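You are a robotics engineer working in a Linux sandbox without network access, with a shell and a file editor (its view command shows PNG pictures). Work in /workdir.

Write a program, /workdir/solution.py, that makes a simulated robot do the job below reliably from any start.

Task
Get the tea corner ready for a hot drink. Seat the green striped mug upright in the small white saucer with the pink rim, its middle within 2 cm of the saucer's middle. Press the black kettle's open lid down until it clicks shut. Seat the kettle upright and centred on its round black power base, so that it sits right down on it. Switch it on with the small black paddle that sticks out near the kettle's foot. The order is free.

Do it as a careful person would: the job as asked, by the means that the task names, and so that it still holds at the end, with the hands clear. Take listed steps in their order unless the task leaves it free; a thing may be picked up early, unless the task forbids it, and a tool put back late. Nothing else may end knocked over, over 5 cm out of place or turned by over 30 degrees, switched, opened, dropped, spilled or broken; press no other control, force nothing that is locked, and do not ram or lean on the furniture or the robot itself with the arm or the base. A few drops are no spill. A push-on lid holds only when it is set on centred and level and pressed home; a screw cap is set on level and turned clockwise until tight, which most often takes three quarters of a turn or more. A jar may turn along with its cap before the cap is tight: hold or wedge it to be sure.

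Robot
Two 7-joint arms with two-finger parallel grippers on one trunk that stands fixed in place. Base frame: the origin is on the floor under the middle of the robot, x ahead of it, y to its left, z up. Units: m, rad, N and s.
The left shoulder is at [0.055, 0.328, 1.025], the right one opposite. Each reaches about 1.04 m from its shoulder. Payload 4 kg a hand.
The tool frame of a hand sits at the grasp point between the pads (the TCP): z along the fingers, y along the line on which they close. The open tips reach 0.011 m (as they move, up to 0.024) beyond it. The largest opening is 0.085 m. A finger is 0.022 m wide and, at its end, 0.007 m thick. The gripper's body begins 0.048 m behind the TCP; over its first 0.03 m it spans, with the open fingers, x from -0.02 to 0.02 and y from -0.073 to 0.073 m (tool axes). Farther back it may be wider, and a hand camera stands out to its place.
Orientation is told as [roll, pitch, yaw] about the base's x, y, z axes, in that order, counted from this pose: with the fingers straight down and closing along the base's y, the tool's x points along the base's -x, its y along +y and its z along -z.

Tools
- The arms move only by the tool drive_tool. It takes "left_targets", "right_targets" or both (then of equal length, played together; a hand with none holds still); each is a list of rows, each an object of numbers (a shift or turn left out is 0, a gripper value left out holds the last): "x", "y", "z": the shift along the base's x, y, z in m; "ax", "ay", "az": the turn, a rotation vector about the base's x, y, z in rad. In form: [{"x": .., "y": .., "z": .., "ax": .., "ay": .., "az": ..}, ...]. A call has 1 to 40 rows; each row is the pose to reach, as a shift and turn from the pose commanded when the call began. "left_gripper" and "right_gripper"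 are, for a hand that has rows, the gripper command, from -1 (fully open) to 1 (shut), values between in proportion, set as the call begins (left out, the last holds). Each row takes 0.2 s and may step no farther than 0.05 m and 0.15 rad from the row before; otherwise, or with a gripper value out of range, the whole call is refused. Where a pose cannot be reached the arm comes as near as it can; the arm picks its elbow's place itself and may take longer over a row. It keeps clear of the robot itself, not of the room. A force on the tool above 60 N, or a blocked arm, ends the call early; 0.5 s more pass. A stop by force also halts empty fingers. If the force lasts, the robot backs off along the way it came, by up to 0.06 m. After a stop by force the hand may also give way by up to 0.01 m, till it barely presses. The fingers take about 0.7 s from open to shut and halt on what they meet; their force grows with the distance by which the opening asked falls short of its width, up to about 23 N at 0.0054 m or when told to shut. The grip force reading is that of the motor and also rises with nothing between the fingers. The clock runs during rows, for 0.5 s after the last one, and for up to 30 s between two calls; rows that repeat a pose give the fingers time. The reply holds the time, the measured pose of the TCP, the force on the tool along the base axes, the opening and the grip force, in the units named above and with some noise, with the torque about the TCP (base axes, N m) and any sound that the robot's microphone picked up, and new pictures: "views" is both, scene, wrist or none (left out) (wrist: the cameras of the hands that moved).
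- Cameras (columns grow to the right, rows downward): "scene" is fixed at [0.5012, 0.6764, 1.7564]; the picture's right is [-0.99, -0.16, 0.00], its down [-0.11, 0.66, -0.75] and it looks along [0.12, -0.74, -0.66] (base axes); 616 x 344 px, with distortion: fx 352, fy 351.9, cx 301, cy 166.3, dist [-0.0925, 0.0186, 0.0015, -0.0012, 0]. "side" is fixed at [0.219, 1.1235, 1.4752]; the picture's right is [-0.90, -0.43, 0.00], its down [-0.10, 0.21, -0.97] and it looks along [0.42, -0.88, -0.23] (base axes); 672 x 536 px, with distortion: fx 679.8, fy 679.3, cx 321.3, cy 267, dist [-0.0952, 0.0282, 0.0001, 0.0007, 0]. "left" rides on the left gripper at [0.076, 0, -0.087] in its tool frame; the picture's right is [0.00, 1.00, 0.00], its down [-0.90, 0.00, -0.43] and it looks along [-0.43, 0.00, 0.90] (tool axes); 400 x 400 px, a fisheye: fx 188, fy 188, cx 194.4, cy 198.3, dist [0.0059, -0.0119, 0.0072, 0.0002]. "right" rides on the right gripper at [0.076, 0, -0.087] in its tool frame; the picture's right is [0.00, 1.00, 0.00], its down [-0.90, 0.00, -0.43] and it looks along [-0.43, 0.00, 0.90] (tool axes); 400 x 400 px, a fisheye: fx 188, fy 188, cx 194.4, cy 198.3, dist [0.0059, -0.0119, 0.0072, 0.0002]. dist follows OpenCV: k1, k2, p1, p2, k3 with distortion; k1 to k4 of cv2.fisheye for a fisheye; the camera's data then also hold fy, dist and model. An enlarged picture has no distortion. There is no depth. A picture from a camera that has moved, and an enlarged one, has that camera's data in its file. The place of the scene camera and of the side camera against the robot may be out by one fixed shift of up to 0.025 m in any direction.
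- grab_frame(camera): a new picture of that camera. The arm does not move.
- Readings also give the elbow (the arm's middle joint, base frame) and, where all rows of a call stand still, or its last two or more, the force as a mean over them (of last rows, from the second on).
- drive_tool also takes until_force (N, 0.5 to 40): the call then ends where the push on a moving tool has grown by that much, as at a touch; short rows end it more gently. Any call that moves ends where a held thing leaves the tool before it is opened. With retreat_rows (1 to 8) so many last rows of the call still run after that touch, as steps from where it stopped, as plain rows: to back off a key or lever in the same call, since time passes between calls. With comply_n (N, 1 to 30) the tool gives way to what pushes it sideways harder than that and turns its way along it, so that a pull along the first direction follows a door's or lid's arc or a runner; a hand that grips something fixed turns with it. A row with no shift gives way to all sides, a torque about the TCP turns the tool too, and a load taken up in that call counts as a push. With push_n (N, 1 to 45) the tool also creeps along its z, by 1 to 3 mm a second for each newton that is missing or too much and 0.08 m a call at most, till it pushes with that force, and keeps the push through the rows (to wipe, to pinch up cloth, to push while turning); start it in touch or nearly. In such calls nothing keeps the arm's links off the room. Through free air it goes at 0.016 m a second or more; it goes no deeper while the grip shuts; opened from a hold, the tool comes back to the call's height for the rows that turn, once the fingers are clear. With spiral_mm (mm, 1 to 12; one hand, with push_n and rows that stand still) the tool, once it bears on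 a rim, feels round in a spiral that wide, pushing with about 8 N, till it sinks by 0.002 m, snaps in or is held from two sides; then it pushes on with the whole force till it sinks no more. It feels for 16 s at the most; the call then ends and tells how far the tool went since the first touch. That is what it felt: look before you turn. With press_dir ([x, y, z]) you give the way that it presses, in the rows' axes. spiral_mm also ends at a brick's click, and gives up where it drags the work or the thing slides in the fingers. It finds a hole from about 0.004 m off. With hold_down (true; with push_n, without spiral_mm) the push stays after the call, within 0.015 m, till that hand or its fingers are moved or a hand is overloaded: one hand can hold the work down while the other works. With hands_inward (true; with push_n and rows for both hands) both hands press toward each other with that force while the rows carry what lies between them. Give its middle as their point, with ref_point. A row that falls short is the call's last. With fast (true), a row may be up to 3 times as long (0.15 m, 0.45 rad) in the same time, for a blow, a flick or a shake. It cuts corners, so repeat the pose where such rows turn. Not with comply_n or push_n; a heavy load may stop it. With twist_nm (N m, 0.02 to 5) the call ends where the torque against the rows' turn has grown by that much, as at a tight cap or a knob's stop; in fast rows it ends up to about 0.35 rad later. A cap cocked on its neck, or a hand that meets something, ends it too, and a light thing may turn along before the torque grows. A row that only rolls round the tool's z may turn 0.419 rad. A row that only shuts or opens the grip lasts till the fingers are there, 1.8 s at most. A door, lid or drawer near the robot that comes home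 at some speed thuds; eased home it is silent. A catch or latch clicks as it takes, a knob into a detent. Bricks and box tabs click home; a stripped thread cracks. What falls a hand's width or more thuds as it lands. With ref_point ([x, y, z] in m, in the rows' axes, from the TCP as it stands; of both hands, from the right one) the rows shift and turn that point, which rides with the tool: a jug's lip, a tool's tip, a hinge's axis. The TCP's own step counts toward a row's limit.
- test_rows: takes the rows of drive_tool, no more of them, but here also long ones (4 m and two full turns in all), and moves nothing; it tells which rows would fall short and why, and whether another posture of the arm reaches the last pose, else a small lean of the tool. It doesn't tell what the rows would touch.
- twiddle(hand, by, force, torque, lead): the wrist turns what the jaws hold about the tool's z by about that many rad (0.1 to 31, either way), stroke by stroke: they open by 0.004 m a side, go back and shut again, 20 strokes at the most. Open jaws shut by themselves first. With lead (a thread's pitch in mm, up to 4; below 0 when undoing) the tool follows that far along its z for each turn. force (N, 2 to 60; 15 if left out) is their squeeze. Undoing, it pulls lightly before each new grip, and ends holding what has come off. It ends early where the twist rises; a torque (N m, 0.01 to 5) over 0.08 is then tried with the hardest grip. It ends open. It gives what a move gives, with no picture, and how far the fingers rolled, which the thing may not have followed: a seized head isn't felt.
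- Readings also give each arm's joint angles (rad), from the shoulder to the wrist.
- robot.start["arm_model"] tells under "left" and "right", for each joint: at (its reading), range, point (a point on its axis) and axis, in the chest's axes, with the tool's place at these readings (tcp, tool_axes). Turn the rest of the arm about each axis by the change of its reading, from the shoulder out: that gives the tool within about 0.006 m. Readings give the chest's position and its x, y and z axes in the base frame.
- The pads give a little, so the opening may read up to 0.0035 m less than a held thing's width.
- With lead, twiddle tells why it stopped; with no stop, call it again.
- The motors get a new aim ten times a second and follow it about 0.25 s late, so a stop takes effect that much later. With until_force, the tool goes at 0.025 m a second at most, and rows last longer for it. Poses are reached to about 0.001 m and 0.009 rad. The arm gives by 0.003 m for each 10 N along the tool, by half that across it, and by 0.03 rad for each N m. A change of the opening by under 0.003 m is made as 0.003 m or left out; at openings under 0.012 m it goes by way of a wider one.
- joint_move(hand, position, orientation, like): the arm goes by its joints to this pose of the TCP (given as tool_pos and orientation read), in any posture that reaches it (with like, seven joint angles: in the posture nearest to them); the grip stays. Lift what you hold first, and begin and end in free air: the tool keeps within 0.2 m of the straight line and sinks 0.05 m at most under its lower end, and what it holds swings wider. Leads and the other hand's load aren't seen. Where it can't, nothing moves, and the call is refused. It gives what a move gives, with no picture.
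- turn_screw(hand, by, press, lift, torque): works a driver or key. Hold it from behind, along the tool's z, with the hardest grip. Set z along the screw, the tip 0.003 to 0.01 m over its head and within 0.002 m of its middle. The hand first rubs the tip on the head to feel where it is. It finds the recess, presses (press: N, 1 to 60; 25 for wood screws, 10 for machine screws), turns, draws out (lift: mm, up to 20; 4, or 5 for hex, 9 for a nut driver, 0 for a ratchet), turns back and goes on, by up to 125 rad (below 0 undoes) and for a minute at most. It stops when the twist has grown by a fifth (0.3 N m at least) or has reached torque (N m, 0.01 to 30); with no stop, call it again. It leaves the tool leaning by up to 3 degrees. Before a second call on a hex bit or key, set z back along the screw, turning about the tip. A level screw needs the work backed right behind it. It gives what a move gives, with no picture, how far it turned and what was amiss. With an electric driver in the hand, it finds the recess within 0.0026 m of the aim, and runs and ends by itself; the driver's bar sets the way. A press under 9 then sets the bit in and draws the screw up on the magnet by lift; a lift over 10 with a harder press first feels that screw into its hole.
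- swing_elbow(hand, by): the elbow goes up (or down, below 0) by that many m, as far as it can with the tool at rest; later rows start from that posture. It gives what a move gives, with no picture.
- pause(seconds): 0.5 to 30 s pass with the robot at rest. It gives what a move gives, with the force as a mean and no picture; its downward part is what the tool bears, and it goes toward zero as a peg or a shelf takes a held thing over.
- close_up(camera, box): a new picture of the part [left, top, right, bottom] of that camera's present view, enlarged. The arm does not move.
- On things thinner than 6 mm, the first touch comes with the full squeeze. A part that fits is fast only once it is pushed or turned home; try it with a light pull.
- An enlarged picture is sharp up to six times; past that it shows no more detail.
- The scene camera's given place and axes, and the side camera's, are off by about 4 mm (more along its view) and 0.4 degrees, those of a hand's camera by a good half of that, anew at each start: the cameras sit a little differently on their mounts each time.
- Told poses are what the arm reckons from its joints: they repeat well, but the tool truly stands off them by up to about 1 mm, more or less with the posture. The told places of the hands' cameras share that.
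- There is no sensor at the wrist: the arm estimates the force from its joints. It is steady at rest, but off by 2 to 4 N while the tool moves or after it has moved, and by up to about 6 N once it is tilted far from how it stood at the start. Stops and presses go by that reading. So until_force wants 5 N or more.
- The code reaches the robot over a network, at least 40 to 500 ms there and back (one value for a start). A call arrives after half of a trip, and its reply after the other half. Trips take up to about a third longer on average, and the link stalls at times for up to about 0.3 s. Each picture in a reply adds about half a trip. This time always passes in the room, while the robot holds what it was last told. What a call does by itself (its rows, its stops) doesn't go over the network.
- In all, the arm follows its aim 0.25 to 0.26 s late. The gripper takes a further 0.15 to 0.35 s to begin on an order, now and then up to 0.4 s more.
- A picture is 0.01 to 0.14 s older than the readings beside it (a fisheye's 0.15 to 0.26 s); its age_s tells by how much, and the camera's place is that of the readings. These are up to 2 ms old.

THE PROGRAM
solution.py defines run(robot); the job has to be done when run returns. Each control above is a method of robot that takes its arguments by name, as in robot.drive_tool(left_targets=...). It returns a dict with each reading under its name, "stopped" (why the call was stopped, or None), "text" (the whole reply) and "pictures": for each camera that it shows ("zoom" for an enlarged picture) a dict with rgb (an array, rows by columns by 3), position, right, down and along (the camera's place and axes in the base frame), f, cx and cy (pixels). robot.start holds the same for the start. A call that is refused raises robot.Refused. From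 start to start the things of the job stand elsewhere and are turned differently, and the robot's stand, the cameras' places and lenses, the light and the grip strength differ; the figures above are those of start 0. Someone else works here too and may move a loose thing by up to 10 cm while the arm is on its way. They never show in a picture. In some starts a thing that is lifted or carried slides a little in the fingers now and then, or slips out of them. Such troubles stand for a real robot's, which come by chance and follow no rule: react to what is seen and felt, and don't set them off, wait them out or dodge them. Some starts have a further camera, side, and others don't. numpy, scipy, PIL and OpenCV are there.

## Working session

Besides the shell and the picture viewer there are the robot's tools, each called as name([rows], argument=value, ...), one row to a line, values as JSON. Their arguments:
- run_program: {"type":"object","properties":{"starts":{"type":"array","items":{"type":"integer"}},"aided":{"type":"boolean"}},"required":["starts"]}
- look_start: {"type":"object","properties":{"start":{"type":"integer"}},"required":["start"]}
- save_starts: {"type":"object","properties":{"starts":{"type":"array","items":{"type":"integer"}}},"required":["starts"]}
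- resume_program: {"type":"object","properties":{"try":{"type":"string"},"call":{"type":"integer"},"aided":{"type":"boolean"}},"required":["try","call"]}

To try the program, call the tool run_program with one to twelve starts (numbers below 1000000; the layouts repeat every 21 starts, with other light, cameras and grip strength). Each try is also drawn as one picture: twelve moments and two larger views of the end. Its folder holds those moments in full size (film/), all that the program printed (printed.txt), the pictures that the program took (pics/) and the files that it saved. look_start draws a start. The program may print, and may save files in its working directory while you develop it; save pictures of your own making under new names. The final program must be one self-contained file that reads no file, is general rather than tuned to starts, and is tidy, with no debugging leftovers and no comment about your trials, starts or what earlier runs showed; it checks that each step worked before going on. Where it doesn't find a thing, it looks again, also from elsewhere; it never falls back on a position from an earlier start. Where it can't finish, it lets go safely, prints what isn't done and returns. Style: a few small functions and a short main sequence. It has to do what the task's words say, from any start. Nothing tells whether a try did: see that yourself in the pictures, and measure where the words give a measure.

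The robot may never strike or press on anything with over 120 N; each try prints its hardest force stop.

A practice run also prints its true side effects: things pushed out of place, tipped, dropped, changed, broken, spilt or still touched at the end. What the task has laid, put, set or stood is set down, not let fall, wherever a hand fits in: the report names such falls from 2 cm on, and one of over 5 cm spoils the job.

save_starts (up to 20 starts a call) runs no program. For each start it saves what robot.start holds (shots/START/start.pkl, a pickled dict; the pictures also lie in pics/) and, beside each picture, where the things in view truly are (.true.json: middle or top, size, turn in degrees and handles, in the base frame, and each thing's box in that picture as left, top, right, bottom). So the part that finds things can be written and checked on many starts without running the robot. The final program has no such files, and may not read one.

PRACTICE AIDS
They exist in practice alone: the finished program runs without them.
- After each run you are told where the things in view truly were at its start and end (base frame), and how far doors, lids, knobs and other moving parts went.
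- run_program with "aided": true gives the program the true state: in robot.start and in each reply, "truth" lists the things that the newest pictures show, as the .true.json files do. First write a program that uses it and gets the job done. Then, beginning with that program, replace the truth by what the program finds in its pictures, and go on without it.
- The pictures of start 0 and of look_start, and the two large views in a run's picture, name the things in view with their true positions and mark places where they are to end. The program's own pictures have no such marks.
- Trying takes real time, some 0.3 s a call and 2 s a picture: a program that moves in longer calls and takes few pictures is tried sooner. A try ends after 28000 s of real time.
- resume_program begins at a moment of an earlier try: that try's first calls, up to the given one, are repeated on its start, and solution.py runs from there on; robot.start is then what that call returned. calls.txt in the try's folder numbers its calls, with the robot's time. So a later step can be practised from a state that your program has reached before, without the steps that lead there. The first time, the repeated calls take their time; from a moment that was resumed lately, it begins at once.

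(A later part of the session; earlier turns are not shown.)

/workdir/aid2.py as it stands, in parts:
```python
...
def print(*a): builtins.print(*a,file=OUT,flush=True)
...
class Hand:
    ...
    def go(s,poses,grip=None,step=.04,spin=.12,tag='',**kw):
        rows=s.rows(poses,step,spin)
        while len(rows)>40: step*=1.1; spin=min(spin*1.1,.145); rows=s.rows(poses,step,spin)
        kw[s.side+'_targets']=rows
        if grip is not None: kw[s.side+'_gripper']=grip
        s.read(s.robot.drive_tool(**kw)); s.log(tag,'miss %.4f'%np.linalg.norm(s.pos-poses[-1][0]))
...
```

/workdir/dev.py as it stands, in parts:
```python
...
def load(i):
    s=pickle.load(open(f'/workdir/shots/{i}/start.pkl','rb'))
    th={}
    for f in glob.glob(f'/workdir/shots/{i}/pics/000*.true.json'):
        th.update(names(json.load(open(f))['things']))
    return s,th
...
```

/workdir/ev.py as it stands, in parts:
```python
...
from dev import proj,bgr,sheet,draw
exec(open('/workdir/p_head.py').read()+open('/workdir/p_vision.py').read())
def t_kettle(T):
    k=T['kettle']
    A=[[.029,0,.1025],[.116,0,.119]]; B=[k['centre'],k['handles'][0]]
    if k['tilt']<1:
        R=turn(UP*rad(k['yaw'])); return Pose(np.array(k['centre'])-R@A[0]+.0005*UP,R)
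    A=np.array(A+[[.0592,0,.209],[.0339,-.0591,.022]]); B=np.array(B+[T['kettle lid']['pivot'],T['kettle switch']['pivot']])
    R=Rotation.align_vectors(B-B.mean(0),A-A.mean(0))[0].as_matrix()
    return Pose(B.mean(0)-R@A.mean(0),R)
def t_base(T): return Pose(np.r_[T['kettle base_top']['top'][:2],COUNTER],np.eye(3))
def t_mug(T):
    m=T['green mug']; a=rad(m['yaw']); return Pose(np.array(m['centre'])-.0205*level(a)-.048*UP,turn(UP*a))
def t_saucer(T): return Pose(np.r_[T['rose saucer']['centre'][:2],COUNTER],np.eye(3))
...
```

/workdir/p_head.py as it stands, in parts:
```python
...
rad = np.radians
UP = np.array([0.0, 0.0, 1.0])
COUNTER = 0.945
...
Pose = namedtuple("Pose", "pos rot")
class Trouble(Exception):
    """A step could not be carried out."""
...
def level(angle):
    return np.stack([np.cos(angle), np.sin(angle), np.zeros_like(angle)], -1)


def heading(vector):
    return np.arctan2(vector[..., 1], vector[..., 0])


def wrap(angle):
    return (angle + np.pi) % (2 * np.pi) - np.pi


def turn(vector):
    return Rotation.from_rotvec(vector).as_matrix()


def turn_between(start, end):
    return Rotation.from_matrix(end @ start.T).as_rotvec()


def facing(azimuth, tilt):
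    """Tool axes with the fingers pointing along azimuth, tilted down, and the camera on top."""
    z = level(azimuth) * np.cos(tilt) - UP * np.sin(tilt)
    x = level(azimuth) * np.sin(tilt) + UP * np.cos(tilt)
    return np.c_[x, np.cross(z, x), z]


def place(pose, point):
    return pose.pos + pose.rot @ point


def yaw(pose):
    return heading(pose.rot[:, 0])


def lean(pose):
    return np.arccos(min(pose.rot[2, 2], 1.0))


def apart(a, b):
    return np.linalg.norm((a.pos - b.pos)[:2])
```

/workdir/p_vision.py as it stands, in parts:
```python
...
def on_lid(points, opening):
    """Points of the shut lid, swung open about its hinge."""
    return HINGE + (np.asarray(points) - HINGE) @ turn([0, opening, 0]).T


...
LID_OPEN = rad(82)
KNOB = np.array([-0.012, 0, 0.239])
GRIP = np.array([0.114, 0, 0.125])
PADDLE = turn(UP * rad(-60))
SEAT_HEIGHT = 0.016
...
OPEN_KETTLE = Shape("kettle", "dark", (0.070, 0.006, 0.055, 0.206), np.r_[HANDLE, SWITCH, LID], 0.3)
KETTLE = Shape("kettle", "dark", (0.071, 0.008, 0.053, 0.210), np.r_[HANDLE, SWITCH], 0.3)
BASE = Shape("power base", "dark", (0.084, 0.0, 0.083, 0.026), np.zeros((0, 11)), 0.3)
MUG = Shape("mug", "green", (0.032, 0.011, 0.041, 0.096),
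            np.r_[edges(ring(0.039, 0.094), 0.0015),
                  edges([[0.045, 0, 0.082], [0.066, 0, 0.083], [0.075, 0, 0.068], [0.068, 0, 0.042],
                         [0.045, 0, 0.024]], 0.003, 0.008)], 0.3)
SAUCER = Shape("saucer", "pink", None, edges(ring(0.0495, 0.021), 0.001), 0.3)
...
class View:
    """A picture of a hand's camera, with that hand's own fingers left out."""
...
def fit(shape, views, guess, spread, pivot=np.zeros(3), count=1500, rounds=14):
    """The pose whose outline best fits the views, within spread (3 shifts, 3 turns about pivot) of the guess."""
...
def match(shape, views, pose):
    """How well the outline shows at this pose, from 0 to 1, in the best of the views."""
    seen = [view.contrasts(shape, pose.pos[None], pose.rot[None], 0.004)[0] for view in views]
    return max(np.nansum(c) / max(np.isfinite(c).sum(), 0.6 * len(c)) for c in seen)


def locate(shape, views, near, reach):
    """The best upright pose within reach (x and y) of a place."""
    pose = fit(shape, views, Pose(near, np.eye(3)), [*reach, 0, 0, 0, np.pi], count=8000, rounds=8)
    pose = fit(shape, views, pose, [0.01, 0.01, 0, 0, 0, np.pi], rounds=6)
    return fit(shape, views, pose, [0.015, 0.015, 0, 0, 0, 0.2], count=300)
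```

```bash
cd /workdir && sed -i 's/(0.071, 0.008, 0.053, 0.210)/(0.0703, 0.009, 0.0525, 0.209)/' p_vision.py && cat > p_hand.py <<'E'

# ---------------------------------------------------------------- moving

TOOL_DOWN = np.diag([-1.0, 1.0, -1.0])
FINGERTIP = np.array([-0.011, 0, 0.024])
WIDE = 0.085
CLEAR_HEIGHT = COUNTER + 0.30


def backed(pose, distance):
    return Pose(pose.pos - distance * pose.rot[:, 2], pose.rot)


def raised(pose, distance):
    return Pose(pose.pos + distance * UP, pose.rot)


def tip_at(point, rot):
    return Pose(point - rot @ FINGERTIP, rot)


class Hand:
    def __init__(self, robot, side):
        self.robot, self.side = robot, side
        self.read(robot.start)
        model = robot.start["arm_model"][side]
        self.points = np.array(model["point"]) + robot.start["chest position"]
        self.axes, self.limits = np.array(model["axis"]), np.array(model["range"])
        self.start_joints, self.start_pose, self.shoulder = np.array(model["at"]), self.pose, self.points[1]
        outward = np.sign(self.shoulder[1])
        self.home = Pose(np.array([0.42, 0.45 * outward, COUNTER + 0.32]), facing(rad(-30) * outward, rad(35)))
        self.holding = False

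    def read(self, reply):
        rot = Rotation.from_euler("xyz", reply[f"{self.side}_orientation"]).as_matrix() @ TOOL_DOWN
        self.pose = Pose(np.array(reply[f"{self.side}_tool_pos"]), rot)
        self.gap, self.push = reply[f"{self.side}_finger_gap"], reply[f"{self.side}_ft_force"][2]
        self.stopped, self.clicks = reply.get("stopped"), reply.get("text", "").count("click")

    def look(self):
        return View(self.robot.grab_frame(camera=self.side)["pictures"][self.side], self.gap)

    def posture(self, pose, bend=1):
        """Joint angles for the pose, elbow up and wrist bent down (1) or up (-1), and the strain in them."""
        def errors(joints):
            pos, rot = self.start_pose
            for point, swing in zip(self.points[::-1], turn(self.axes * (joints - self.start_joints)[:, None])[::-1]):
                pos, rot = point + swing @ (pos - point), swing @ rot
            return np.r_[300 * (pos - pose.pos), 100 * turn_between(rot, pose.rot),
                         [0.3, 0, 1, 0.7, 0.3, 0.4, 0.2] * (joints - easy)]

        easy = np.array([0, 0.4, 0, 1.6, 0, 0.6 * bend, 0])
        low, high = self.limits.T + [[0.2], [-0.2]]
        (low if bend > 0 else high)[5] = 0
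        found = least_squares(errors, easy, bounds=(low, high), ftol=1e-4)
        return found.x, found.cost

    def above(self, pose):
        """The pose lifted clear of everything on the counter, and drawn in a little."""
        rise = max(0, CLEAR_HEIGHT - pose.pos[2])
        return Pose(pose.pos + rise * (UP + 0.4 * level(heading(self.shoulder - pose.pos))), pose.rot)

    def strain(self, pose, bend=1):
        return max(self.posture(p, bend)[1] for p in (pose, self.above(backed(pose, 0.1))))

    def drive(self, rows, gap=None, **options):
        """Rows of shift and turn from the pose commanded last; gap is the opening to take."""
        if gap is not None:
            options[f"{self.side}_gripper"] = float(np.clip(1 - 2 * gap / WIDE, -1, 1))
        options[f"{self.side}_targets"] = [dict(zip(("x", "y", "z", "ax", "ay", "az"), map(float, row))) for row in rows]
        self.read(self.robot.drive_tool(**options))

    def move(self, *poses, step=0.035, spin=0.1, **options):
        """Go in straight lines through the poses."""
        rows, last = [], self.pose
        for pose in poses:
            shift, swing = pose.pos - last.pos, turn_between(last.rot, pose.rot)
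            count = int(max(np.linalg.norm(shift) / step, np.linalg.norm(swing) / spin)) + 1
            rows += [Pose(last.pos + t * shift, turn(t * swing) @ last.rot) for t in np.arange(1, count + 1) / count]
            last = pose
        for first in range(0, len(rows), 40):
            self.drive([np.r_[row.pos - self.pose.pos, turn_between(self.pose.rot, row.rot)]
                        for row in rows[first:first + 40]], **options)
            if self.stopped:
                break

    def reach(self, *poses, **options):
        """Move, and make sure that the hand got there."""
        self.move(*poses, **options)
        if self.stopped or np.linalg.norm(self.pose.pos - poses[-1].pos) > 0.012:
            raise Trouble(f"the {self.side} hand was held up ({self.stopped or 'out of reach'})")

    def travel(self, pose, bend=1, gap=None):
        """Go to the pose by way of the free air above the counter."""
        if self.pose.pos[2] < CLEAR_HEIGHT - 0.01:
            self.move(self.above(self.pose))
        high = self.above(pose)
        orientation = Rotation.from_matrix(high.rot @ TOOL_DOWN).as_euler("xyz")
        try:
            self.read(self.robot.joint_move(hand=self.side, position=high.pos.tolist(), orientation=orientation.tolist(),
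                                            like=self.posture(high, bend)[0].tolist()))
        except self.robot.Refused:
            self.move(high)
        self.reach(pose, gap=gap)

    def go_home(self):
        if np.linalg.norm(self.pose.pos - self.home.pos) > 0.01:
            self.travel(self.home, gap=WIDE)

    def grasp(self, narrowest, widest):
        self.drive([[0]] * 7, gap=0)
        self.holding = True
        if not narrowest < self.gap < widest:
            raise Trouble(f"the {self.side} hand did not get a proper hold")

    def let_go(self):
        """Open a little and draw the fingers back."""
        self.drive([[0]] * 6, gap=self.gap + 0.024)
        self.holding = False
        self.move(backed(self.pose, 0.11), step=0.02)

    def press(self, depth, most):
        """Press down bit by bit till it clicks, and come up again. Tells whether it clicked just once."""
        start, free, clicks, sunk = self.pose, self.push, 0, 0
        while not clicks and self.push - free < most and start.pos[2] - self.pose.pos[2] < depth and sunk < 0.08:
            self.drive([[0, 0, -0.003], [0, 0, -0.006]])
            clicks, sunk = self.clicks, sunk + 0.006
        self.drive([[0, 0, z] for z in np.linspace(-0.002, sunk + 0.01, 7)])
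        return clicks + self.clicks == 1

E
cat > p_job.py <<'E'

# ---------------------------------------------------------------- keeping track of the things

class Thing:
    """Where a thing is thought to stand, and the views that showed it there."""

    def __init__(self, shape, seat=None, seat_height=0.0):
        self.shape, self.seat, self.seat_height = shape, seat, seat_height
        self.pose, self.views = None, []

    def search(self, views, near, reach):
        """The best pose within reach of a place, on the counter or on the thing's own seat."""
        poses = [locate(self.shape, views, np.r_[near[:2], COUNTER], reach)]
        if self.seat and self.seat.pose and apart(poses[0], self.seat.pose) < 0.1:
            poses.append(locate(self.shape, views, self.seat.pose.pos + self.seat_height * UP, (0.04, 0.04)))
        return max(poses, key=lambda pose: match(self.shape, views, pose))

    def has_moved(self, views):
        """Refine the pose from new views, and tell whether the thing turned out to be elsewhere."""
        both = self.views[-2:] + views
        same = fit(self.shape, both, self.pose, [0.012, 0.012, 0, 0, 0, 0.15], count=400)
        other = self.search(views, self.pose.pos, (0.12, 0.12))
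        stays, left = (match(self.shape, views, pose) for pose in (same, other))
        if left > max(stays + 0.15, self.shape.least):
            self.pose, self.views = other, views
            return True
        if stays < 0.6 * self.shape.least:
            raise Trouble(f"the {self.shape.name} is out of sight")
        self.pose, self.views = same, both
        return False


class Corner:
    """The two hands, the four things and what has been done with them."""

    def __init__(self, robot):
        self.left, self.right = self.hands = Hand(robot, "left"), Hand(robot, "right")
        self.base, self.saucer = Thing(BASE), Thing(SAUCER)
        self.kettle, self.mug = Thing(OPEN_KETTLE, self.base, SEAT_HEIGHT), Thing(MUG, self.saucer, 0.007)

    def look(self):
        return [hand.look() for hand in self.hands]

    def find(self, *things):
        """Search the whole counter for the things, from one lookout after another."""
        for hand, y in ((None, 0), (self.left, 0.18), (self.right, -0.18), (self.left, 0.42), (self.right, -0.42)):
            if hand:
                hand.travel(Pose(np.array([0.5, y, COUNTER + 0.36]), facing(0, rad(42))))
            views = self.look()
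            if hand:
                hand.go_home()
            for thing in things:
                thing.pose, thing.views = thing.search(views, [0.7, 0], (0.25, 0.62)), views
            things = [thing for thing in things if match(thing.shape, views, thing.pose) < thing.shape.least]
            if not things:
                return
        raise Trouble(f"the {things[0].shape.name} can't be found")

    def approach(self, thing, plan, gap, bend=1):
        """Bring a hand before the thing, planning anew whenever that turns out to have been moved."""
        for _ in range(4):
            hand, work = plan()
            for other in self.hands:
                if other is not hand:
                    other.go_home()
            hand.travel(backed(work, 0.1), bend, gap)
            if not thing.has_moved(self.look()):
                return hand, work.rot
        raise Trouble(f"the {thing.shape.name} does not stay in its place")

    def clear_hands(self):
        """Set down what is held, and take both hands home."""
        for hand in self.hands:
            if hand.holding:
                if hand.gap > 0.012:
                    hand.move(raised(hand.pose, -0.06), step=0.003, until_force=7)
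                hand.let_go()
            elif hand.pose.pos[2] < COUNTER + 0.17:
                hand.move(backed(hand.pose, 0.1), step=0.02)
        for hand in self.hands:
            hand.go_home()


def easiest_way(hands, point, azimuth, leeway, tilt):
    """The hand and pose that reach a point with little strain, pointing within leeway of the azimuth."""
    ways = [(hand, off, Pose(point, facing(azimuth + off, tilt)))
            for hand in hands for off in np.linspace(-leeway, leeway, 7)]
    hand, _, pose = min(ways, key=lambda way: way[0].strain(way[2]) + 0.3 * (way[1] / leeway) ** 2)
    return hand, pose


def carry(hand, held, goal):
    """Bring the held thing from one pose to another; gives its new pose."""
    swing = turn_between(held.rot, goal.rot)
    hand.reach(*(Pose(held.pos + t * (goal.pos - held.pos) + turn(t * swing) @ (hand.pose.pos - held.pos),
                      turn(t * swing) @ hand.pose.rot) for t in np.linspace(0.2, 1, 5)), step=0.016, spin=0.05)
    return goal


def short_of(start, goal, distance):
    """The pose on the way from start to goal that has so far still to go."""
    share = max(0, 1 - distance / (apart(start, goal) + 1e-6))
    rot = turn(UP * share * wrap(yaw(goal) - yaw(start)) + UP * yaw(start))
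    return Pose(np.r_[(start.pos + share * (goal.pos - start.pos))[:2], goal.pos[2]], rot)


# ---------------------------------------------------------------- the kettle's handle
# The fingers come from the side, rolled so that one wedges the handle from within, a little higher,
# and the other from without: the full kettle then can't swing forward between them.

WEDGE = rad(33)


def handle_grip(kettle, side, skew):
    rot = facing(yaw(kettle) - side * (np.pi / 2 + skew), rad(12)) @ turn([0, 0, -side * WEDGE])
    return Pose(place(kettle, GRIP), rot)


def plan_handle(hand, kettle, base):
    """The grip, and the way the kettle is to face on the base, so that both are easy and the paddle is near."""
    def ways():
        for side, goal_yaws in ((1, (160, 145)), (-1, (230, 245))):
            for skew in rad([0, 15, 30]):
                grip = handle_grip(kettle, side, skew)
                for rank, goal_yaw in enumerate(rad(goal_yaws)):
                    there = handle_grip(Pose(base.pos, turn(UP * goal_yaw)), side, skew)
                    yield max(hand.strain(grip, -1), hand.strain(there, -1)) + 8 * skew + rank, grip, goal_yaw

    return min(ways(), key=lambda way: way[0])[1:]


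def see_held_kettle(hand, held, views):
    """The pose of the kettle in the hand. The opening of the fingers tells how it is tipped between them."""
    wedge = np.arccos(min(1, 0.0222 / np.hypot(hand.gap, 0.0262))) - np.arctan2(0.0262, hand.gap)
    rot = held.rot @ turn([0, np.arcsin(abs(held.rot[:, 2] @ hand.pose.rot[:, 1])) - wedge, 0])
    guess = Pose(hand.pose.pos - rot @ GRIP, rot)
    held = fit(KETTLE, views, guess, [0.005, 0.006, 0.035, 0.03, 0.01, 0.2], GRIP)
    if match(KETTLE, views, held) < KETTLE.least:
        raise Trouble("the kettle is not seen in the hand")
    return held


# ---------------------------------------------------------------- the steps

def shut_lid(corner):
    """Press the kettle's lid shut"""
    kettle = corner.kettle
    corner.find(kettle)

    def behind_lid():
        return easiest_way(corner.hands, place(kettle.pose, [0.12, 0, 0.26]), yaw(kettle.pose) + np.pi, rad(50), rad(45))

    hand, rot = corner.approach(kettle, behind_lid, gap=0)
    sweep = [on_lid(KNOB + 0.025 * UP, LID_OPEN)] + [on_lid(KNOB, angle) for angle in rad([82, 65, 45, 25, 12, 5])]
    hand.reach(tip_at(place(kettle.pose, sweep[0]), rot), step=0.02)
    kettle.shape = KETTLE
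    hand.move(*(tip_at(place(kettle.pose, point), rot) for point in sweep[1:]), step=0.008, until_force=15)
    clicked = hand.clicks or hand.press(depth=0.035, most=46)
    hand.move(backed(raised(hand.pose, 0.03), 0.06))
    if not clicked:
        raise Trouble("the lid did not click")


def seat_kettle(corner):
    """Seat the kettle on its base"""
    kettle, base, hand = corner.kettle, corner.base, corner.right
    corner.find(base, kettle)
    corner.approach(kettle, lambda: (hand, plan_handle(hand, kettle.pose, base.pose)[0]), gap=0.078, bend=-1)
    grip, goal_yaw = plan_handle(hand, kettle.pose, base.pose)
    hand.reach(backed(grip, 0.05), grip, step=0.008, until_force=10)
    empty = hand.push
    hand.grasp(0.024, 0.05)
    held = carry(hand, kettle.pose, Pose(np.r_[kettle.pose.pos[:2], COUNTER + 0.045], kettle.pose.rot))
    if empty - hand.push < 4:
        raise Trouble("the kettle did not come up")

    def over_base(height):
        return Pose(base.pose.pos + (SEAT_HEIGHT + height) * UP, turn(UP * goal_yaw))

    for to_go in (0.19, 0):
        views = corner.look()
        base.has_moved(views)
        held = see_held_kettle(hand, held, views)
        held = carry(hand, held, short_of(held, over_base(0.028), to_go))
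    corner.left.travel(Pose(base.pose.pos + 0.3 * level(rad(110)) + 0.22 * UP, facing(rad(-70), rad(18))))
    for _ in range(4):
        views, base.views = corner.look(), []
        base.has_moved(views[:1])
        held = see_held_kettle(hand, held, views)
        low = apart(held, base.pose) < 0.02 and lean(held) < rad(6)
        there = apart(held, base.pose) < 0.004 and held.pos[2] < over_base(0.02).pos[2]
        held = carry(hand, held, over_base(0.013 if low else 0.028))
        if there:
            break
    hand.move(raised(hand.pose, -0.03), step=0.002, until_force=10)
    hand.let_go()
    check_seated(corner, kettle, held, 0.008)


def check_seated(corner, thing, put, tolerance):
    """Look whether the thing stands upright in the middle of its seat."""
    views, seat = corner.look(), thing.seat
    seat.has_moved(views)
    guess = Pose(seat.pose.pos + thing.seat_height * UP, put.rot)
    thing.pose, thing.views = fit(thing.shape, views, guess, [0.03, 0.03, 0, 0, 0, 0.4]), views
    if match(thing.shape, views, thing.pose) < thing.shape.least or apart(thing.pose, seat.pose) > tolerance:
        raise Trouble(f"the {thing.shape.name} does not stand in the middle of the {seat.shape.name}")


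def seat_mug(corner):
    """Seat the mug in the saucer"""
    mug, saucer, hand = corner.mug, corner.saucer, corner.left
    corner.find(saucer, mug)
    waist = 0.068 * UP

    def over_handle():
        azimuth = yaw(mug.pose) + (np.pi if abs(yaw(mug.pose)) > np.pi / 2 else 0)
        return easiest_way([hand], place(mug.pose, waist), azimuth, rad(40), rad(50))

    _, rot = corner.approach(mug, over_handle, gap=WIDE)
    grip = Pose(place(mug.pose, waist), rot)
    hand.reach(backed(grip, 0.06), grip, step=0.008, until_force=8)
    hand.grasp(0.066, 0.083)
    held = carry(hand, mug.pose, Pose(np.r_[mug.pose.pos[:2], COUNTER + 0.037], mug.pose.rot))
    facing_as_now = turn(UP * yaw(held))

    def over_saucer():
        return Pose(saucer.pose.pos + 0.037 * UP - 0.003 * facing_as_now[:, 0], facing_as_now)

    held = carry(hand, held, short_of(held, over_saucer(), 0.13))
    watch = np.array([max(0.42, saucer.pose.pos[0] - 0.27), saucer.pose.pos[1] - 0.2, CLEAR_HEIGHT])
    corner.right.travel(Pose(watch, facing(heading(saucer.pose.pos - watch), rad(35))))
    for _ in range(4):
        views = corner.look()
        saucer.has_moved(views)
        held = fit(MUG, views, held, [0.015, 0.006, 0.025, 0.05, 0.2, 0.1], waist)
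        there = apart(held, over_saucer()) < 0.004
        held = carry(hand, held, over_saucer())
        if there:
            break
    hand.move(raised(hand.pose, -0.045), step=0.003, until_force=6)
    hand.let_go()
    check_seated(corner, mug, held, 0.012)


def switch_on(corner):
    """Switch the kettle on"""
    kettle = corner.kettle
    over_pad = PADDLE @ [0.109, 0, 0.036]

    def before_paddle():
        inward = heading(kettle.pose.rot @ -over_pad)
        hand, pose = easiest_way(corner.hands, place(kettle.pose, over_pad), inward, rad(45), rad(50))
        return hand, tip_at(*pose)

    hand, rot = corner.approach(kettle, before_paddle, gap=0)
    hand.reach(tip_at(place(kettle.pose, over_pad), rot), step=0.015)
    if not hand.press(depth=0.03, most=22):
        raise Trouble("the paddle did not stay down")


def attempt(step, corner, tries=3):
    """Try a step till it has worked, and leave the hands empty and at home."""
    for _ in range(tries):
        try:
            corner.clear_hands()
            step(corner)
            return True
        except Trouble as trouble:
            print(f"{step.__doc__}: {trouble}.")
    return False


def run(robot):
    corner = Corner(robot)
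    undone = [step.__doc__ for step in (shut_lid, seat_kettle, seat_mug, switch_on) if not attempt(step, corner)]
    corner.clear_hands()
    print("Not done: " + "; ".join(undone) + "." if undone else "The tea corner is ready.")
E
cat > t11.py <<'E'
import pickle,time,sys
from dev import load
exec(''.join(open(f).read() for f in ('p_head.py','p_vision.py','p_hand.py','p_job.py')))
from ev import t_kettle,t_base,t_mug,t_saucer
np.set_printoptions(suppress=True,linewidth=200,precision=1)
class Rb: pass
for s in range(int(sys.argv[1]),21,2):
    st,T=load(s); rb=Rb(); rb.start=st; C=Corner(rb); k=t_kettle(T); b=t_base(T); m=t_mug(T); sc=t_saucer(T); t0=time.time()
    h,p=easiest_way(C.hands,place(k,[.12,0,.26]),yaw(k)+np.pi,rad(50),rad(45))
    o='%d a%.0f lid %s %.0f s%.1f/%.1f'%(s,np.degrees(yaw(k)),h.side[0],np.degrees(wrap(heading(p.rot[:,2])-yaw(k)-np.pi)),h.strain(p),h.posture(tip_at(place(k,KNOB),p.rot))[1])
    g,gy=plan_handle(C.right,k,b); side=1 if gy<3.3 else -1; kk=Pose(b.pos+.016*UP,turn(UP*gy))
    o+=' | g %.0f gy %.0f %s s%.1f %s s%.1f'%(np.degrees(wrap(heading(g.rot[:,2])-yaw(k))),np.degrees(gy),C.right.posture(g,-1)[0],C.right.strain(g,-1),C.right.posture(handle_grip(kk,side,0),-1)[0],C.right.strain(handle_grip(kk,side,0),-1))
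    op=PADDLE@[.109,0,.036]; iw=heading(kk.rot@-op); h,p=easiest_way(C.hands,place(kk,op),iw,rad(45),rad(50))
    o+=' | sw %s %.0f s%.1f'%(h.side[0],np.degrees(wrap(heading(p.rot[:,2])-iw)),h.strain(p))
    h,p=easiest_way([C.left],m.pos+.068*UP,0,rad(40),rad(50))
    o+=' | mug %.0f s%.1f/%.1f t%.0f'%(np.degrees(heading(p.rot[:,2])),h.strain(p),h.posture(Pose(sc.pos+.105*UP,p.rot))[1],time.time()-t0)
    print(o.replace('. ','').replace('  ',' '),flush=True)
E
export OMP_NUM_THREADS=1; (python3 t11.py 0 > /tmp/k.txt 2>&1 &  python3 t11.py 1 > /tmp/o.txt 2>&1; wait); cat /tmp/k.txt /tmp/o.txt
```

```text
0 a170 lid l -17 s0.1/0.1 | g -90 gy 160 [-0 0.6 -0 1.8 1.6 -1.3 -0.2] s0.2 [-0.7 0.8 0 1.4 1.9 -1.8 -0.3] s0.7 | sw r 30 s0.2 | mug 0 s0.0/0.1 t2
2 a-175 lid r 17 s0.1/0.3 | g -90 gy 160 [ 0 1 0.1 0.9 1.8 -1.6 -0.6] s0.4 [-0.4 0.8 0 1.2 1.8 -1.5 -0.5] s0.3 | sw r 45 s0.3 | mug 0 s0.0/0.1 t2
4 a-166 lid r 0 s0.0/0.1 | g -90 gy 160 [-0.1 0.9 0 1.2 1.9 -1.8 -0.4] s0.8 [-0.5 0.7 0 1.4 1.8 -1.6 -0.4] s0.4 | sw r 30 s0.4 | mug 0 s0.0/0.2 t2
6 a-180 lid r 17 s0.0/0.0 | g -90 gy 160 [-0.2 0.6 -0 1.7 1.9 -1.6 -0.2] s0.4 [-0.5 0.6 0 1.7 1.9 -1.6 -0.2] s0.4 | sw l 15 s0.2 | mug 0 s0.0/0.1 t2
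8 a-176 lid l -17 s0.1/0.0 | g -90 gy 160 [ 0.2 0.7 -0 1.7 1.6 -1.3 -0.2] s0.2 [-0.4 0.5 -0 2 1.8 -1.5 -0.1] s1.3 | sw l 15 s0.1 | mug 0 s0.1/0.1 t2
10 a179 lid r 17 s0.0/0.0 | g -90 gy 160 [-0.1 0.6 -0 1.8 1.8 -1.5 -0.2] s0.3 [-0.5 0.6 0 1.7 1.8 -1.6 -0.2] s0.4 | sw l 15 s0.2 | mug 0 s0.0/0.1 t2
12 a-171 lid r 17 s0.0/0.0 | g -90 gy 160 [-0.1 0.7 -0 1.5 1.9 -1.7 -0.3] s0.5 [-0.6 0.7 0 1.6 1.9 -1.6 -0.2] s861.5 | sw l 15 s0.3 | mug 0 s0.1/0.1 t2
14 a179 lid r 17 s0.0/0.1 | g -90 gy 160 [-0.1 0.7 -0 1.6 1.8 -1.5 -0.2] s0.3 [-0.6 0.6 0 1.7 1.9 -1.6 -0.2] s0.4 | sw l 15 s0.3 | mug 0 s0.1/0.0 t2
16 a-139 lid r 0 s0.0/0.1 | g 90 gy 230 [ 1 0.9 -0 1.2 -1.9 -1.7 0.4] s0.6 [ 0.4 0.6 -0 1.8 -1.4 -1.1 0.2] s0.2 | sw r 15 s0.0 | mug 0 s0.1/0.1 t2
18 a-140 lid r -17 s0.0/0.0 | g 90 gy 230 [ 0.9 0.7 -0 1.6 -1.9 -1.6 0.2] s1.6 [ 0.1 0.5 0 1.9 -1.1 -0.9 0] s0.2 | sw r 0 s0.0 | mug 0 s0.0/0.0 t2
20 a88 lid l 33 s0.1/0.2 | g -90 gy 160 [ 0.8 0.4 -0 2.2 -1.1 -1.1 1] s0.4 [-0.6 0.8 0 1.3 1.9 -1.7 -0.4] s0.5 | sw r 30 s0.3 | mug 0 s0.1/0.1 t2
1 a176 lid l -17 s0.1/0.0 | g -90 gy 160 [ 0.1 0.6 -0 1.8 1.5 -1.3 -0.1] s0.2 [-0.2 0.7 0 1.6 1.7 -1.4 -0.3] s0.3 | sw l 30 s0.2 | mug 0 s0.0/0.0 t2
3 a-180 lid r 17 s0.0/0.0 | g -90 gy 160 [-0.1 0.7 -0 1.6 1.8 -1.5 -0.3] s0.3 [-0.4 0.6 0 1.7 1.7 -1.5 -0.3] s0.3 | sw l 30 s0.2 | mug 0 s0.0/0.1 t2
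5 a-120 lid r -17 s0.0/0.0 | g 90 gy 230 [ 1 0.6 -0 1.8 -1.7 -1.5 0.1] s1.3 [ 0.5 0.4 -0 2.2 -1.4 -1.2 -0] s1.0 | sw r 15 s0.1 | mug 0 s0.0/0.3 t2
7 a145 lid l 0 s0.1/0.2 | g -90 gy 160 [-0.1 0.4 -0 2.2 1.2 -1.1 0.1] s0.2 [-0.6 0.7 0 1.6 1.9 -1.6 -0.3] s0.5 | sw r 30 s0.2 | mug 0 s0.0/0.1 t2
9 a-141 lid r -17 s0.0/0.1 | g 90 gy 230 [ 0.8 0.8 -0 1.3 -1.8 -1.6 0.4] s0.4 [-0.1 0.5 0 1.9 -0.8 -0.8 -0.1] s0.1 | sw r 0 s0.0 | mug 0 s0.0/0.1 t2
11 a-163 lid r 0 s0.0/0.0 | g -90 gy 160 [-0.1 0.9 0 1.2 2 -1.8 -0.4] s1.0 [-0.4 0.9 0.1 1.1 1.8 -1.6 -0.6] s0.4 | sw r 45 s0.3 | mug 0 s0.0/0.0 t2
13 a94 lid l 17 s0.2/0.1 | g -90 gy 160 [ 1.1 0.6 -0 1.9 -1.2 -1.1 1.3] s0.3 [-0.6 0.6 0 1.7 1.9 -1.6 -0.2] s0.5 | sw l 15 s0.3 | mug 0 s0.0/0.2 t2
15 a83 lid l 33 s0.1/0.1 | g -90 gy 160 [ 1 0.6 -0 1.9 -1.4 -1.2 1.3] s1.4 [-0.6 0.6 0 1.8 1.9 -1.6 -0.2] s0.5 | sw l 15 s0.2 | mug 13 s0.1/0.1 t2
17 a87 lid l 33 s0.2/0.1 | g -90 gy 160 [ 1 0.7 -0 1.7 -1.3 -1.1 1.4] s0.3 [-0.6 0.8 0 1.4 1.9 -1.6 -0.4] s0.4 | sw r 30 s0.3 | mug 0 s0.1/0.3 t2
19 a180 lid r 17 s0.1/0.0 | g -90 gy 160 [-0.1 0.6 -0 1.9 1.8 -1.5 -0.1] s0.3 [-0.6 0.8 0 1.3 1.9 -1.7 -0.4] s0.5 | sw r 30 s0.2 | mug 0 s0.1/0.1 t2
```

```bash
cd /workdir && sed -i 's/np.r_\[300 \* (pos - pose.pos), 100 \* turn_between/np.r_[100 * (pos - pose.pos), 20 * turn_between/; s/ftol=1e-4/ftol=1e-6/' p_hand.py && export OMP_NUM_THREADS=1; (python3 t11.py 0 > /tmp/k.txt 2>&1 &  python3 t11.py 1 > /tmp/o.txt 2>&1; wait); cat /tmp/k.txt /tmp/o.txt | sed -e 's/\[[^]]*\]//g' | cut -c1-110
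cat > p_debug.py <<'E'


# ======================= development logging only
import pickle, builtins, traceback, time
_OUT=open('log.txt','w'); _LOG=[]; _T={}; _now=[0]
np.set_printoptions(suppress=True,linewidth=200)
def _p(*a): builtins.print('%.0f'%_now[0],*a,file=_OUT,flush=True)
def print(*a): _p('PRINT',*a); builtins.print(*a)
def _truth(name):
    T=_T
    try:
        if name=='kettle':
            k=T['kettle']; A=[[.029,0,.1025],[.116,0,.119]]; B=[k['centre'],k['handles'][0]]
            if k['tilt']<1:
                R=turn(UP*rad(k['yaw'])); return Pose(np.array(k['centre'])-R@A[0]+.0005*UP,R)
            A=np.array(A+[[.0592,0,.209],[.0339,-.0591,.022]]); B=np.array(B+[T['kettle lid']['pivot'],T['kettle switch']['pivot']])
            R=Rotation.align_vectors(B-B.mean(0),A-A.mean(0))[0].as_matrix(); return Pose(B.mean(0)-R@A.mean(0),R)
        if name=='power base': return Pose(np.r_[T['kettle base_top']['top'][:2],COUNTER],np.eye(3))
        if name=='mug':
            m=T['green mug']; a=rad(m['yaw']); return Pose(np.array(m['centre'])-.0205*level(a)-.048*UP,turn(UP*a))
        if name=='saucer': return Pose(np.r_[T['rose saucer']['centre'][:2],COUNTER],np.eye(3))
    except KeyError: return None
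def _err(shape,pose,views):
    t=_truth(shape.name); s='%s %s yaw %.0f lean %.1f m %.2f'%(shape.name,pose.pos.round(3),np.degrees(yaw(pose)),np.degrees(lean(pose)),match(shape,views,pose))
    if t is None: return s
    s+=' ERR %s'%((pose.pos-t.pos)*1000).round(0)
    return s+(' %s'%np.degrees(turn_between(t.rot,pose.rot)).round(0) if shape.name in('kettle','mug') else '')
class _Robot:
    def __init__(s,r): s._r=r; s.start=r.start; s.Refused=r.Refused; s.n=0
    def __getattr__(s,name):
        def call(**kw):
            try: r=getattr(s._r,name)(**kw)
            except s._r.Refused as e: _p('REFUSED',name,str(e)[:300]); raise
            s.n+=1; _now[0]=r.get('t',_now[0])
            if r.get('truth'): _T.update({t['name']+('_top' if 'top' in t else ''):t for t in r['truth']})
            if name=='grab_frame':
                side=kw['camera']; fr=traceback.extract_stack()
                tag='/'.join(f.name+str(f.lineno) for f in fr if f.name in('shut_lid','seat_kettle','seat_mug','switch_on','check_seated','approach','find'))
                _LOG.append(dict(tag=tag,side=side,pics=[r['pictures'][side]],truth=dict(_T),gap=r[side+'_finger_gap'],n=s.n,t=_now[0]))
            elif name in('drive_tool','joint_move'):
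                side=kw.get('hand') or ('left' if 'left_targets' in kw else 'right')
                other=[l[:170] for l in r['text'].split('\n') if l and not l.startswith(('left_','right_','chest','t:','right joints','left joints'))]
                fr=[f.name for f in traceback.extract_stack() if f.name not in('call','drive','move','reach','<lambda>')][-1]
                _p('#%d'%s.n,side[0],name[0],fr,np.round(r[side+'_tool_pos'],3),'F',np.round(r[side+'_ft_force'],0),'gap %.4f'%r[side+'_finger_gap'],'q',np.round(r[side+'_joint angles'],1),other or '')
            return r
        return call
def _wrap():
    global see_held_kettle,check_seated,fit,attempt
    hm,fd,sh,cs,f0,at=Thing.has_moved,Corner.find,see_held_kettle,check_seated,fit,attempt
    def has_moved(s,views):
        r=hm(s,views); _p('  V','MOVED' if r else 'same',_err(s.shape,s.pose,views)); return r
    def find(s,*things):
        try: fd(s,*things)
        finally:
            for t in things: _p('  V find',_err(t.shape,t.pose,t.views))
    def fit(shape,views,guess,spread,*a,**k):
        p=f0(shape,views,guess,spread,*a,**k)
        if spread[2]>0: _p('  V held',_err(shape,p,views))
        return p
    def check_seated(c,thing,*a):
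        try: cs(c,thing,*a)
        finally:
            t,u=_truth(thing.shape.name),_truth(thing.seat.shape.name)
            _p('  V seated',_err(thing.shape,thing.pose,thing.views),'off %.1f'%(1000*apart(thing.pose,thing.seat.pose)),'TRUE off %.1f z %.1f lean %.1f'%(1000*apart(t,u),1000*(t.pos[2]-COUNTER),np.degrees(lean(t))) if t and u else '')
    def attempt(step,*a,**k):
        _p('STEP',step.__name__); return at(step,*a,**k)
    Thing.has_moved,Corner.find=has_moved,find
_wrap(); _run=run
def run(robot):
    if robot.start.get('truth'): _T.update({t['name']+('_top' if 'top' in t else ''):t for t in robot.start['truth']})
    try: _run(_Robot(robot))
    finally: pickle.dump(_LOG,open('log.pkl','wb'))
E
cat > mk.sh <<'E'
cd /workdir; cat p_head.py p_vision.py p_hand.py p_job.py > final.py
if [ "$1" = final ]; then cp final.py solution.py; else cat final.py p_debug.py > solution.py; fi
python3 -c "import ast;ast.parse(open('/workdir/solution.py').read())"; wc -l final.py
E
sh mk.sh
```

```text
0 a170 lid l -17 s0.1/0.1 | g -90 gy 160  s0.2  s0.7 | sw r 30 s0.2 | mug 0 s0.0/0.1 t1
2 a-175 lid r 17 s0.1/0.3 | g -90 gy 160  s0.4  s0.3 | sw r 45 s0.3 | mug 0 s0.0/0.1 t1
4 a-166 lid r 0 s0.0/0.1 | g -90 gy 160  s0.8  s0.4 | sw r 30 s0.4 | mug 0 s0.0/0.2 t1
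6 a-180 lid r 17 s0.0/0.0 | g -90 gy 160  s1.5  s0.4 | sw l 15 s0.2 | mug 0 s0.0/0.1 t1
8 a-176 lid l -17 s0.1/0.0 | g -90 gy 160  s0.2  s1.3 | sw l 15 s0.1 | mug 0 s0.1/0.1 t1
10 a179 lid r 17 s0.0/0.0 | g -90 gy 160  s1.5  s0.4 | sw l 15 s0.2 | mug 0 s0.0/0.1 t1
12 a-171 lid r 17 s0.0/0.0 | g -90 gy 160  s0.5  s0.5 | sw l 15 s0.3 | mug 0 s0.1/0.1 t1
14 a179 lid r 17 s0.0/0.1 | g -90 gy 160  s0.3  s0.4 | sw l 15 s0.3 | mug 0 s0.1/0.0 t1
16 a-139 lid r 0 s0.0/0.1 | g 90 gy 230  s0.6  s0.2 | sw r 15 s0.0 | mug 0 s0.1/0.1 t1
18 a-140 lid r -17 s0.0/0.0 | g 90 gy 230  s1.6  s0.2 | sw r 0 s0.0 | mug 0 s0.0/0.0 t1
20 a88 lid l 33 s0.1/0.2 | g -105 gy 160  s1.3  s0.5 | sw r 30 s0.3 | mug 0 s0.1/0.1 t2
1 a176 lid l -17 s0.1/0.0 | g -90 gy 160  s0.2  s0.3 | sw l 30 s0.2 | mug 0 s0.0/0.0 t1
3 a-180 lid r 17 s0.0/0.0 | g -90 gy 160  s0.3  s0.3 | sw l 30 s0.2 | mug 0 s0.0/0.1 t1
5 a-120 lid r -17 s0.0/0.0 | g 90 gy 230  s1.3  s1.0 | sw r 15 s0.1 | mug 0 s0.0/0.3 t1
7 a145 lid l 0 s0.1/0.2 | g -90 gy 160  s0.2  s0.5 | sw r 30 s0.2 | mug 0 s0.0/0.1 t1
9 a-141 lid r -17 s0.0/0.1 | g 90 gy 230  s0.4  s0.1 | sw r 0 s0.0 | mug 0 s0.0/0.1 t1
11 a-163 lid r 0 s0.0/0.0 | g -90 gy 160  s1.0  s0.4 | sw r 45 s0.3 | mug 0 s0.0/0.0 t1
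13 a94 lid l 17 s0.2/0.1 | g -90 gy 160  s1.4  s0.5 | sw l 15 s0.3 | mug 0 s0.0/0.2 t2
15 a83 lid l 33 s0.1/0.1 | g -90 gy 160  s0.3  s0.5 | sw l 15 s0.2 | mug 13 s0.1/0.1 t2
17 a87 lid l 33 s0.2/0.1 | g -90 gy 160  s0.3  s0.4 | sw r 30 s0.3 | mug 0 s0.1/0.3 t2
19 a180 lid r 17 s0.1/0.0 | g -90 gy 160  s1.4  s0.5 | sw r 30 s0.2 | mug 0 s0.1/0.1 t1
626 final.py
```

run_program(starts=[17,3], aided=true)

```text
start 17: the program crashed; ended at 27 s after 7 calls; force stops 0; side effects: none; picture: runs/010_start17/film.png
truly, at the start (base frame, m): green mug middle [0.759, 0.39, 0.993], turned 180.0 degrees; rose saucer middle [0.815, -0.026, 0.955], turned 0.0 degrees; kettle lid middle [0.628, -0.004, 1.209], turned to 81.9 degrees (shut 0.0, open 82.0); kettle middle [0.627, -0.026, 1.047], turned 87.0 degrees; kettle base top [0.731, -0.381, 0.962], turned -64.0 degrees; kettle switch middle [0.721, -0.007, 0.967], turned to -0.0 degrees (shut 0.0, open 14.0); kettle base middle [0.731, -0.381, 0.956], turned 6.0 degrees
truly, at the end (base frame, m): green mug middle [0.759, 0.39, 0.993], turned 180.0 degrees; rose saucer middle [0.815, -0.026, 0.955], turned 0.0 degrees; kettle lid middle [0.628, -0.004, 1.209], turned to 81.9 degrees (shut 0.0, open 82.0); kettle middle [0.627, -0.026, 1.047], turned 87.0 degrees; kettle base top [0.731, -0.381, 0.962], turned -64.0 degrees; kettle switch middle [0.721, -0.007, 0.967], turned to -0.0 degrees (shut 0.0, open 14.0); kettle base middle [0.731, -0.381, 0.956], turned 6.0 degrees
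truly, parts that move: kettle lid turns from 0 (shut) to 82 (open) degrees: 81.9 at the start, 81.9 to 81.9 on the way, 81.9 at the end; kettle switch turns from 0 (shut) to 14 (open) degrees: -0 at the start, -0 to -0 on the way, -0 at the end
Traceback (most recent call last):
  File "solution.py", line 679, in find
    try: fd(s,*things)
         ~~^^^^^^^^^^^
  File "solution.py", line 397, in find
    views = self.look()
  File "solution.py", line 390, in look
    return [hand.look() for hand in self.hands]
            ~~~~~~~~~^^
  File "solution.py", line 259, in look
    return View(self.robot.grab_frame(camera=self.side)["pictures"][self.side], self.gap)
                ~~~~~~~~~~~~~~~~~~~~~^^^^^^^^^^^^^^^^^^
  File "solution.py", line 665, in call
    _LOG.append(dict(tag=tag,side=side,pics=[r['pictures'][side]],truth=dict(_T),gap=r[side+'_finger_gap'],n=s.n,t=_now[0]))
                                                                                     ~^^^^^^^^^^^^^^^^^^^^
KeyError: 'left_finger_gap'

During handling of the above exception, another exception occurred:

Traceback (most recent call last):
  File "solution.py", line 697, in run
    try: _run(_Robot(robot))
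         ~~~~^^^^^^^^^^^^^^^
  File "solution.py", line 624, in run
    undone = [step.__doc__ for step in (shut_lid, seat_kettle, seat_mug, switch_on) if not attempt(step, corner)]
                                                                                           ~~~~~~~^^^^^^^^^^^^^^
  File "solution.py", line 692, in attempt
    _p('STEP',step.__name__); return at(step,*a,**k)
                                     ~~^^^^^^^^^^^^^
  File "solution.py", line 615, in attempt
    step(corner)
    ~~~~^^^^^^^^
  File "solution.py", line 496, in shut_lid
    corner.find(kettle)
    ~~~~~~~~~~~^^^^^^^^
  File "solution.py", line 681, in find
    for t in things: _p('  V find',_err(t.shape,t.pose,t.views))
                                   ~~~~^^^^^^^^^^^^^^^^^^^^^^^^
  File "solution.py", line 650, in _err
    t=_truth(shape.name); s='%s %s yaw %.0f lean %.1f m %.2f'%(shape.name,pose.pos.round(3),np.degrees(yaw(pose)),np.degrees(lean(pose)),match(shape,views,pose))
                                                                          ^^^^^^^^
AttributeError: 'NoneType' object has no attribute 'pos'

start 3: the program crashed; ended at 26 s after 7 calls; force stops 0; side effects: none; picture: runs/010_start3/film.png
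truly, at the start (base frame, m): green mug middle [0.705, 0.32, 0.993], turned 180.0 degrees; rose saucer middle [0.802, 0.146, 0.955], turned -96.0 degrees; kettle lid middle [0.629, -0.081, 1.209], turned to 81.9 degrees (shut 0.0, open 82.0); kettle middle [0.651, -0.08, 1.047], turned -180.0 degrees; kettle base top [0.724, -0.266, 0.962], turned 120.0 degrees; kettle switch middle [0.627, 0.013, 0.967], turned to -0.0 degrees (shut 0.0, open 14.0); kettle base middle [0.724, -0.266, 0.956], turned -170.0 degrees
truly, at the end (base frame, m): green mug middle [0.705, 0.32, 0.993], turned 180.0 degrees; rose saucer middle [0.802, 0.146, 0.955], turned -96.0 degrees; kettle lid middle [0.629, -0.081, 1.209], turned to 81.9 degrees (shut 0.0, open 82.0); kettle middle [0.651, -0.08, 1.047], turned -180.0 degrees; kettle base top [0.724, -0.266, 0.962], turned 120.0 degrees; kettle switch middle [0.627, 0.013, 0.967], turned to -0.0 degrees (shut 0.0, open 14.0)
truly, parts that move: kettle lid turns from 0 (shut) to 82 (open) degrees: 81.9 at the start, 81.9 to 81.9 on the way, 81.9 at the end; kettle switch turns from 0 (shut) to 14 (open) degrees: -0 at the start, -0 to -0 on the way, -0 at the end
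Traceback (most recent call last):
  File "solution.py", line 679, in find
    try: fd(s,*things)
         ~~^^^^^^^^^^^
  File "solution.py", line 397, in find
    views = self.look()
  File "solution.py", line 390, in look
    return [hand.look() for hand in self.hands]
            ~~~~~~~~~^^
  File "solution.py", line 259, in look
    return View(self.robot.grab_frame(camera=self.side)["pictures"][self.side], self.gap)
                ~~~~~~~~~~~~~~~~~~~~~^^^^^^^^^^^^^^^^^^
  File "solution.py", line 665, in call
    _LOG.append(dict(tag=tag,side=side,pics=[r['pictures'][side]],truth=dict(_T),gap=r[side+'_finger_gap'],n=s.n,t=_now[0]))
                                                                                     ~^^^^^^^^^^^^^^^^^^^^
KeyError: 'left_finger_gap'

During handling of the above exception, another exception occurred:

Traceback (most recent call last):
  File "solution.py", line 697, in run
    try: _run(_Robot(robot))
         ~~~~^^^^^^^^^^^^^^^
  File "solution.py", line 624, in run
    undone = [step.__doc__ for step in (shut_lid, seat_kettle, seat_mug, switch_on) if not attempt(step, corner)]
                                                                                           ~~~~~~~^^^^^^^^^^^^^^
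  File "solution.py", line 692, in attempt
    _p('STEP',step.__name__); return at(step,*a,**k)
                                     ~~^^^^^^^^^^^^^
  File "solution.py", line 615, in attempt
    step(corner)
    ~~~~^^^^^^^^
  File "solution.py", line 496, in shut_lid
    corner.find(kettle)
    ~~~~~~~~~~~^^^^^^^^
  File "solution.py", line 681, in find
    for t in things: _p('  V find',_err(t.shape,t.pose,t.views))
                                   ~~~~^^^^^^^^^^^^^^^^^^^^^^^^
  File "solution.py", line 650, in _err
    t=_truth(shape.name); s='%s %s yaw %.0f lean %.1f m %.2f'%(shape.name,pose.pos.round(3),np.degrees(yaw(pose)),np.degrees(lean(pose)),match(shape,views,pose))
                                                                          ^^^^^^^^
AttributeError: 'NoneType' object has no attribute 'pos'
```

```bash
cd /workdir && cut -c1-200 runs/010_start17/log.txt && python3 - <<'E'
s=open('p_debug.py').read()
s=s.replace("gap=r[side+'_finger_gap'],n=s.n","gap=s.gap[side],n=s.n").replace("s.n=0","s.n=0; s.gap={k:r.start[k+'_finger_gap'] for k in('left','right')}")
s=s.replace("            if r.get('truth')","            s.gap={k:r.get(k+'_finger_gap',g) for k,g in s.gap.items()}\n            if r.get('truth')")
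s=s.replace("for t in things: _p('  V find',_err(t.shape,t.pose,t.views))","for t in things:\n                if t.pose: _p('  V find',_err(t.shape,t.pose,t.views))")
open('p_debug.py','w').write(s)
s=open('p_hand.py').read()
s=s.replace('''        found = least_squares(errors, easy, bounds=(low, high), ftol=1e-6)
''','''        seeds = (easy + [0, 0, 0, 0, roll, 0.4 * bend, 0] for roll in (-1.2, 1.2))
        found = min((least_squares(errors, seed, bounds=(low, high)) for seed in seeds), key=lambda found: found.cost)
''')
open('p_hand.py','w').write(s)
s=open('p_job.py').read()
s=s.replace("+ 8 * skew + rank","+ 12 * skew + rank")
open('p_job.py','w').write(s)
E
export OMP_NUM_THREADS=1; (python3 t11.py 0 > /tmp/k.txt 2>&1 &  python3 t11.py 1 > /tmp/o.txt 2>&1; wait); cat /tmp/k.txt /tmp/o.txt | sed -e 's/\[[^]]*\]//g; s/lid.*| g/g/; s/| sw.* t/t/' | tr '\n' ';'; sh mk.sh
```

```text
0 STEP shut_lid
2 #1 l d travel [0.326 0.334 1.246] F [-0.  1. -1.] gap 0.0852 q [-1.6 -0.2 -1.1  1.3 -0.2  2.  -2.7] 
15 #2 l j travel [0.421 0.45  1.264] F [2. 1. 0.] gap 0.0852 q [-1.  -0.1  0.   1.6 -1.   1.6  1.6] 
16 #3 l d travel [0.419 0.45  1.266] F [1. 1. 1.] gap 0.0852 q [-1.  -0.1  0.   1.7 -1.   1.6  1.6] 
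18 #4 r d travel [ 0.328 -0.334  1.245] F [ 0. -1. -1.] gap 0.0852 q [ 1.7 -0.4  1.   1.3  0.4  2.   2.6] 
25 #5 r j travel [ 0.42  -0.45   1.265] F [-0. -0. -0.] gap 0.0852 q [-1.  -0.1  0.1  1.7 -1.   1.6  1.6] 
26 #6 r d travel [ 0.42  -0.45   1.265] F [-0. -0. -0.] gap 0.0852 q [-1.  -0.1  0.1  1.7 -1.   1.6  1.6] 
0 a170 g -90 gy 160  s0.2  s0.7 t3;2 a-175 g -90 gy 160  s0.4  s0.3 t3;4 a-166 g -90 gy 160  s0.8  s0.4 t3;6 a-180 g -90 gy 160  s0.4  s0.4 t3;8 a-176 g -90 gy 160  s0.2  s0.3 t3;10 a179 g -90 gy 160  s0.3  s0.4 t3;12 a-171 g -90 gy 160  s0.5  s0.5 t3;14 a179 g -90 gy 160  s0.3  s0.4 t3;16 a-139 g 90 gy 230  s0.6  s0.2 t3;18 a-140 g 90 gy 230  s0.5  s0.2 t3;20 a88 g -90 gy 160  s0.4  s0.5 t4;1 a176 g -90 gy 160  s0.2  s0.3 t3;3 a-180 g -90 gy 160  s0.3  s0.3 t3;5 a-120 g 90 gy 230  s0.4  s0.3 t3;7 a145 g -90 gy 160  s0.2  s0.5 t3;9 a-141 g 90 gy 230  s0.4  s0.1 t3;11 a-163 g -90 gy 160  s1.0  s0.4 t3;13 a94 g -90 gy 160  s0.3  s0.5 t4;15 a83 g -90 gy 160  s0.3  s0.5 t4;17 a87 g -90 gy 160  s0.3  s0.4 t4;19 a180 g -90 gy 160  s0.3  s0.5 t3;627 final.py
```

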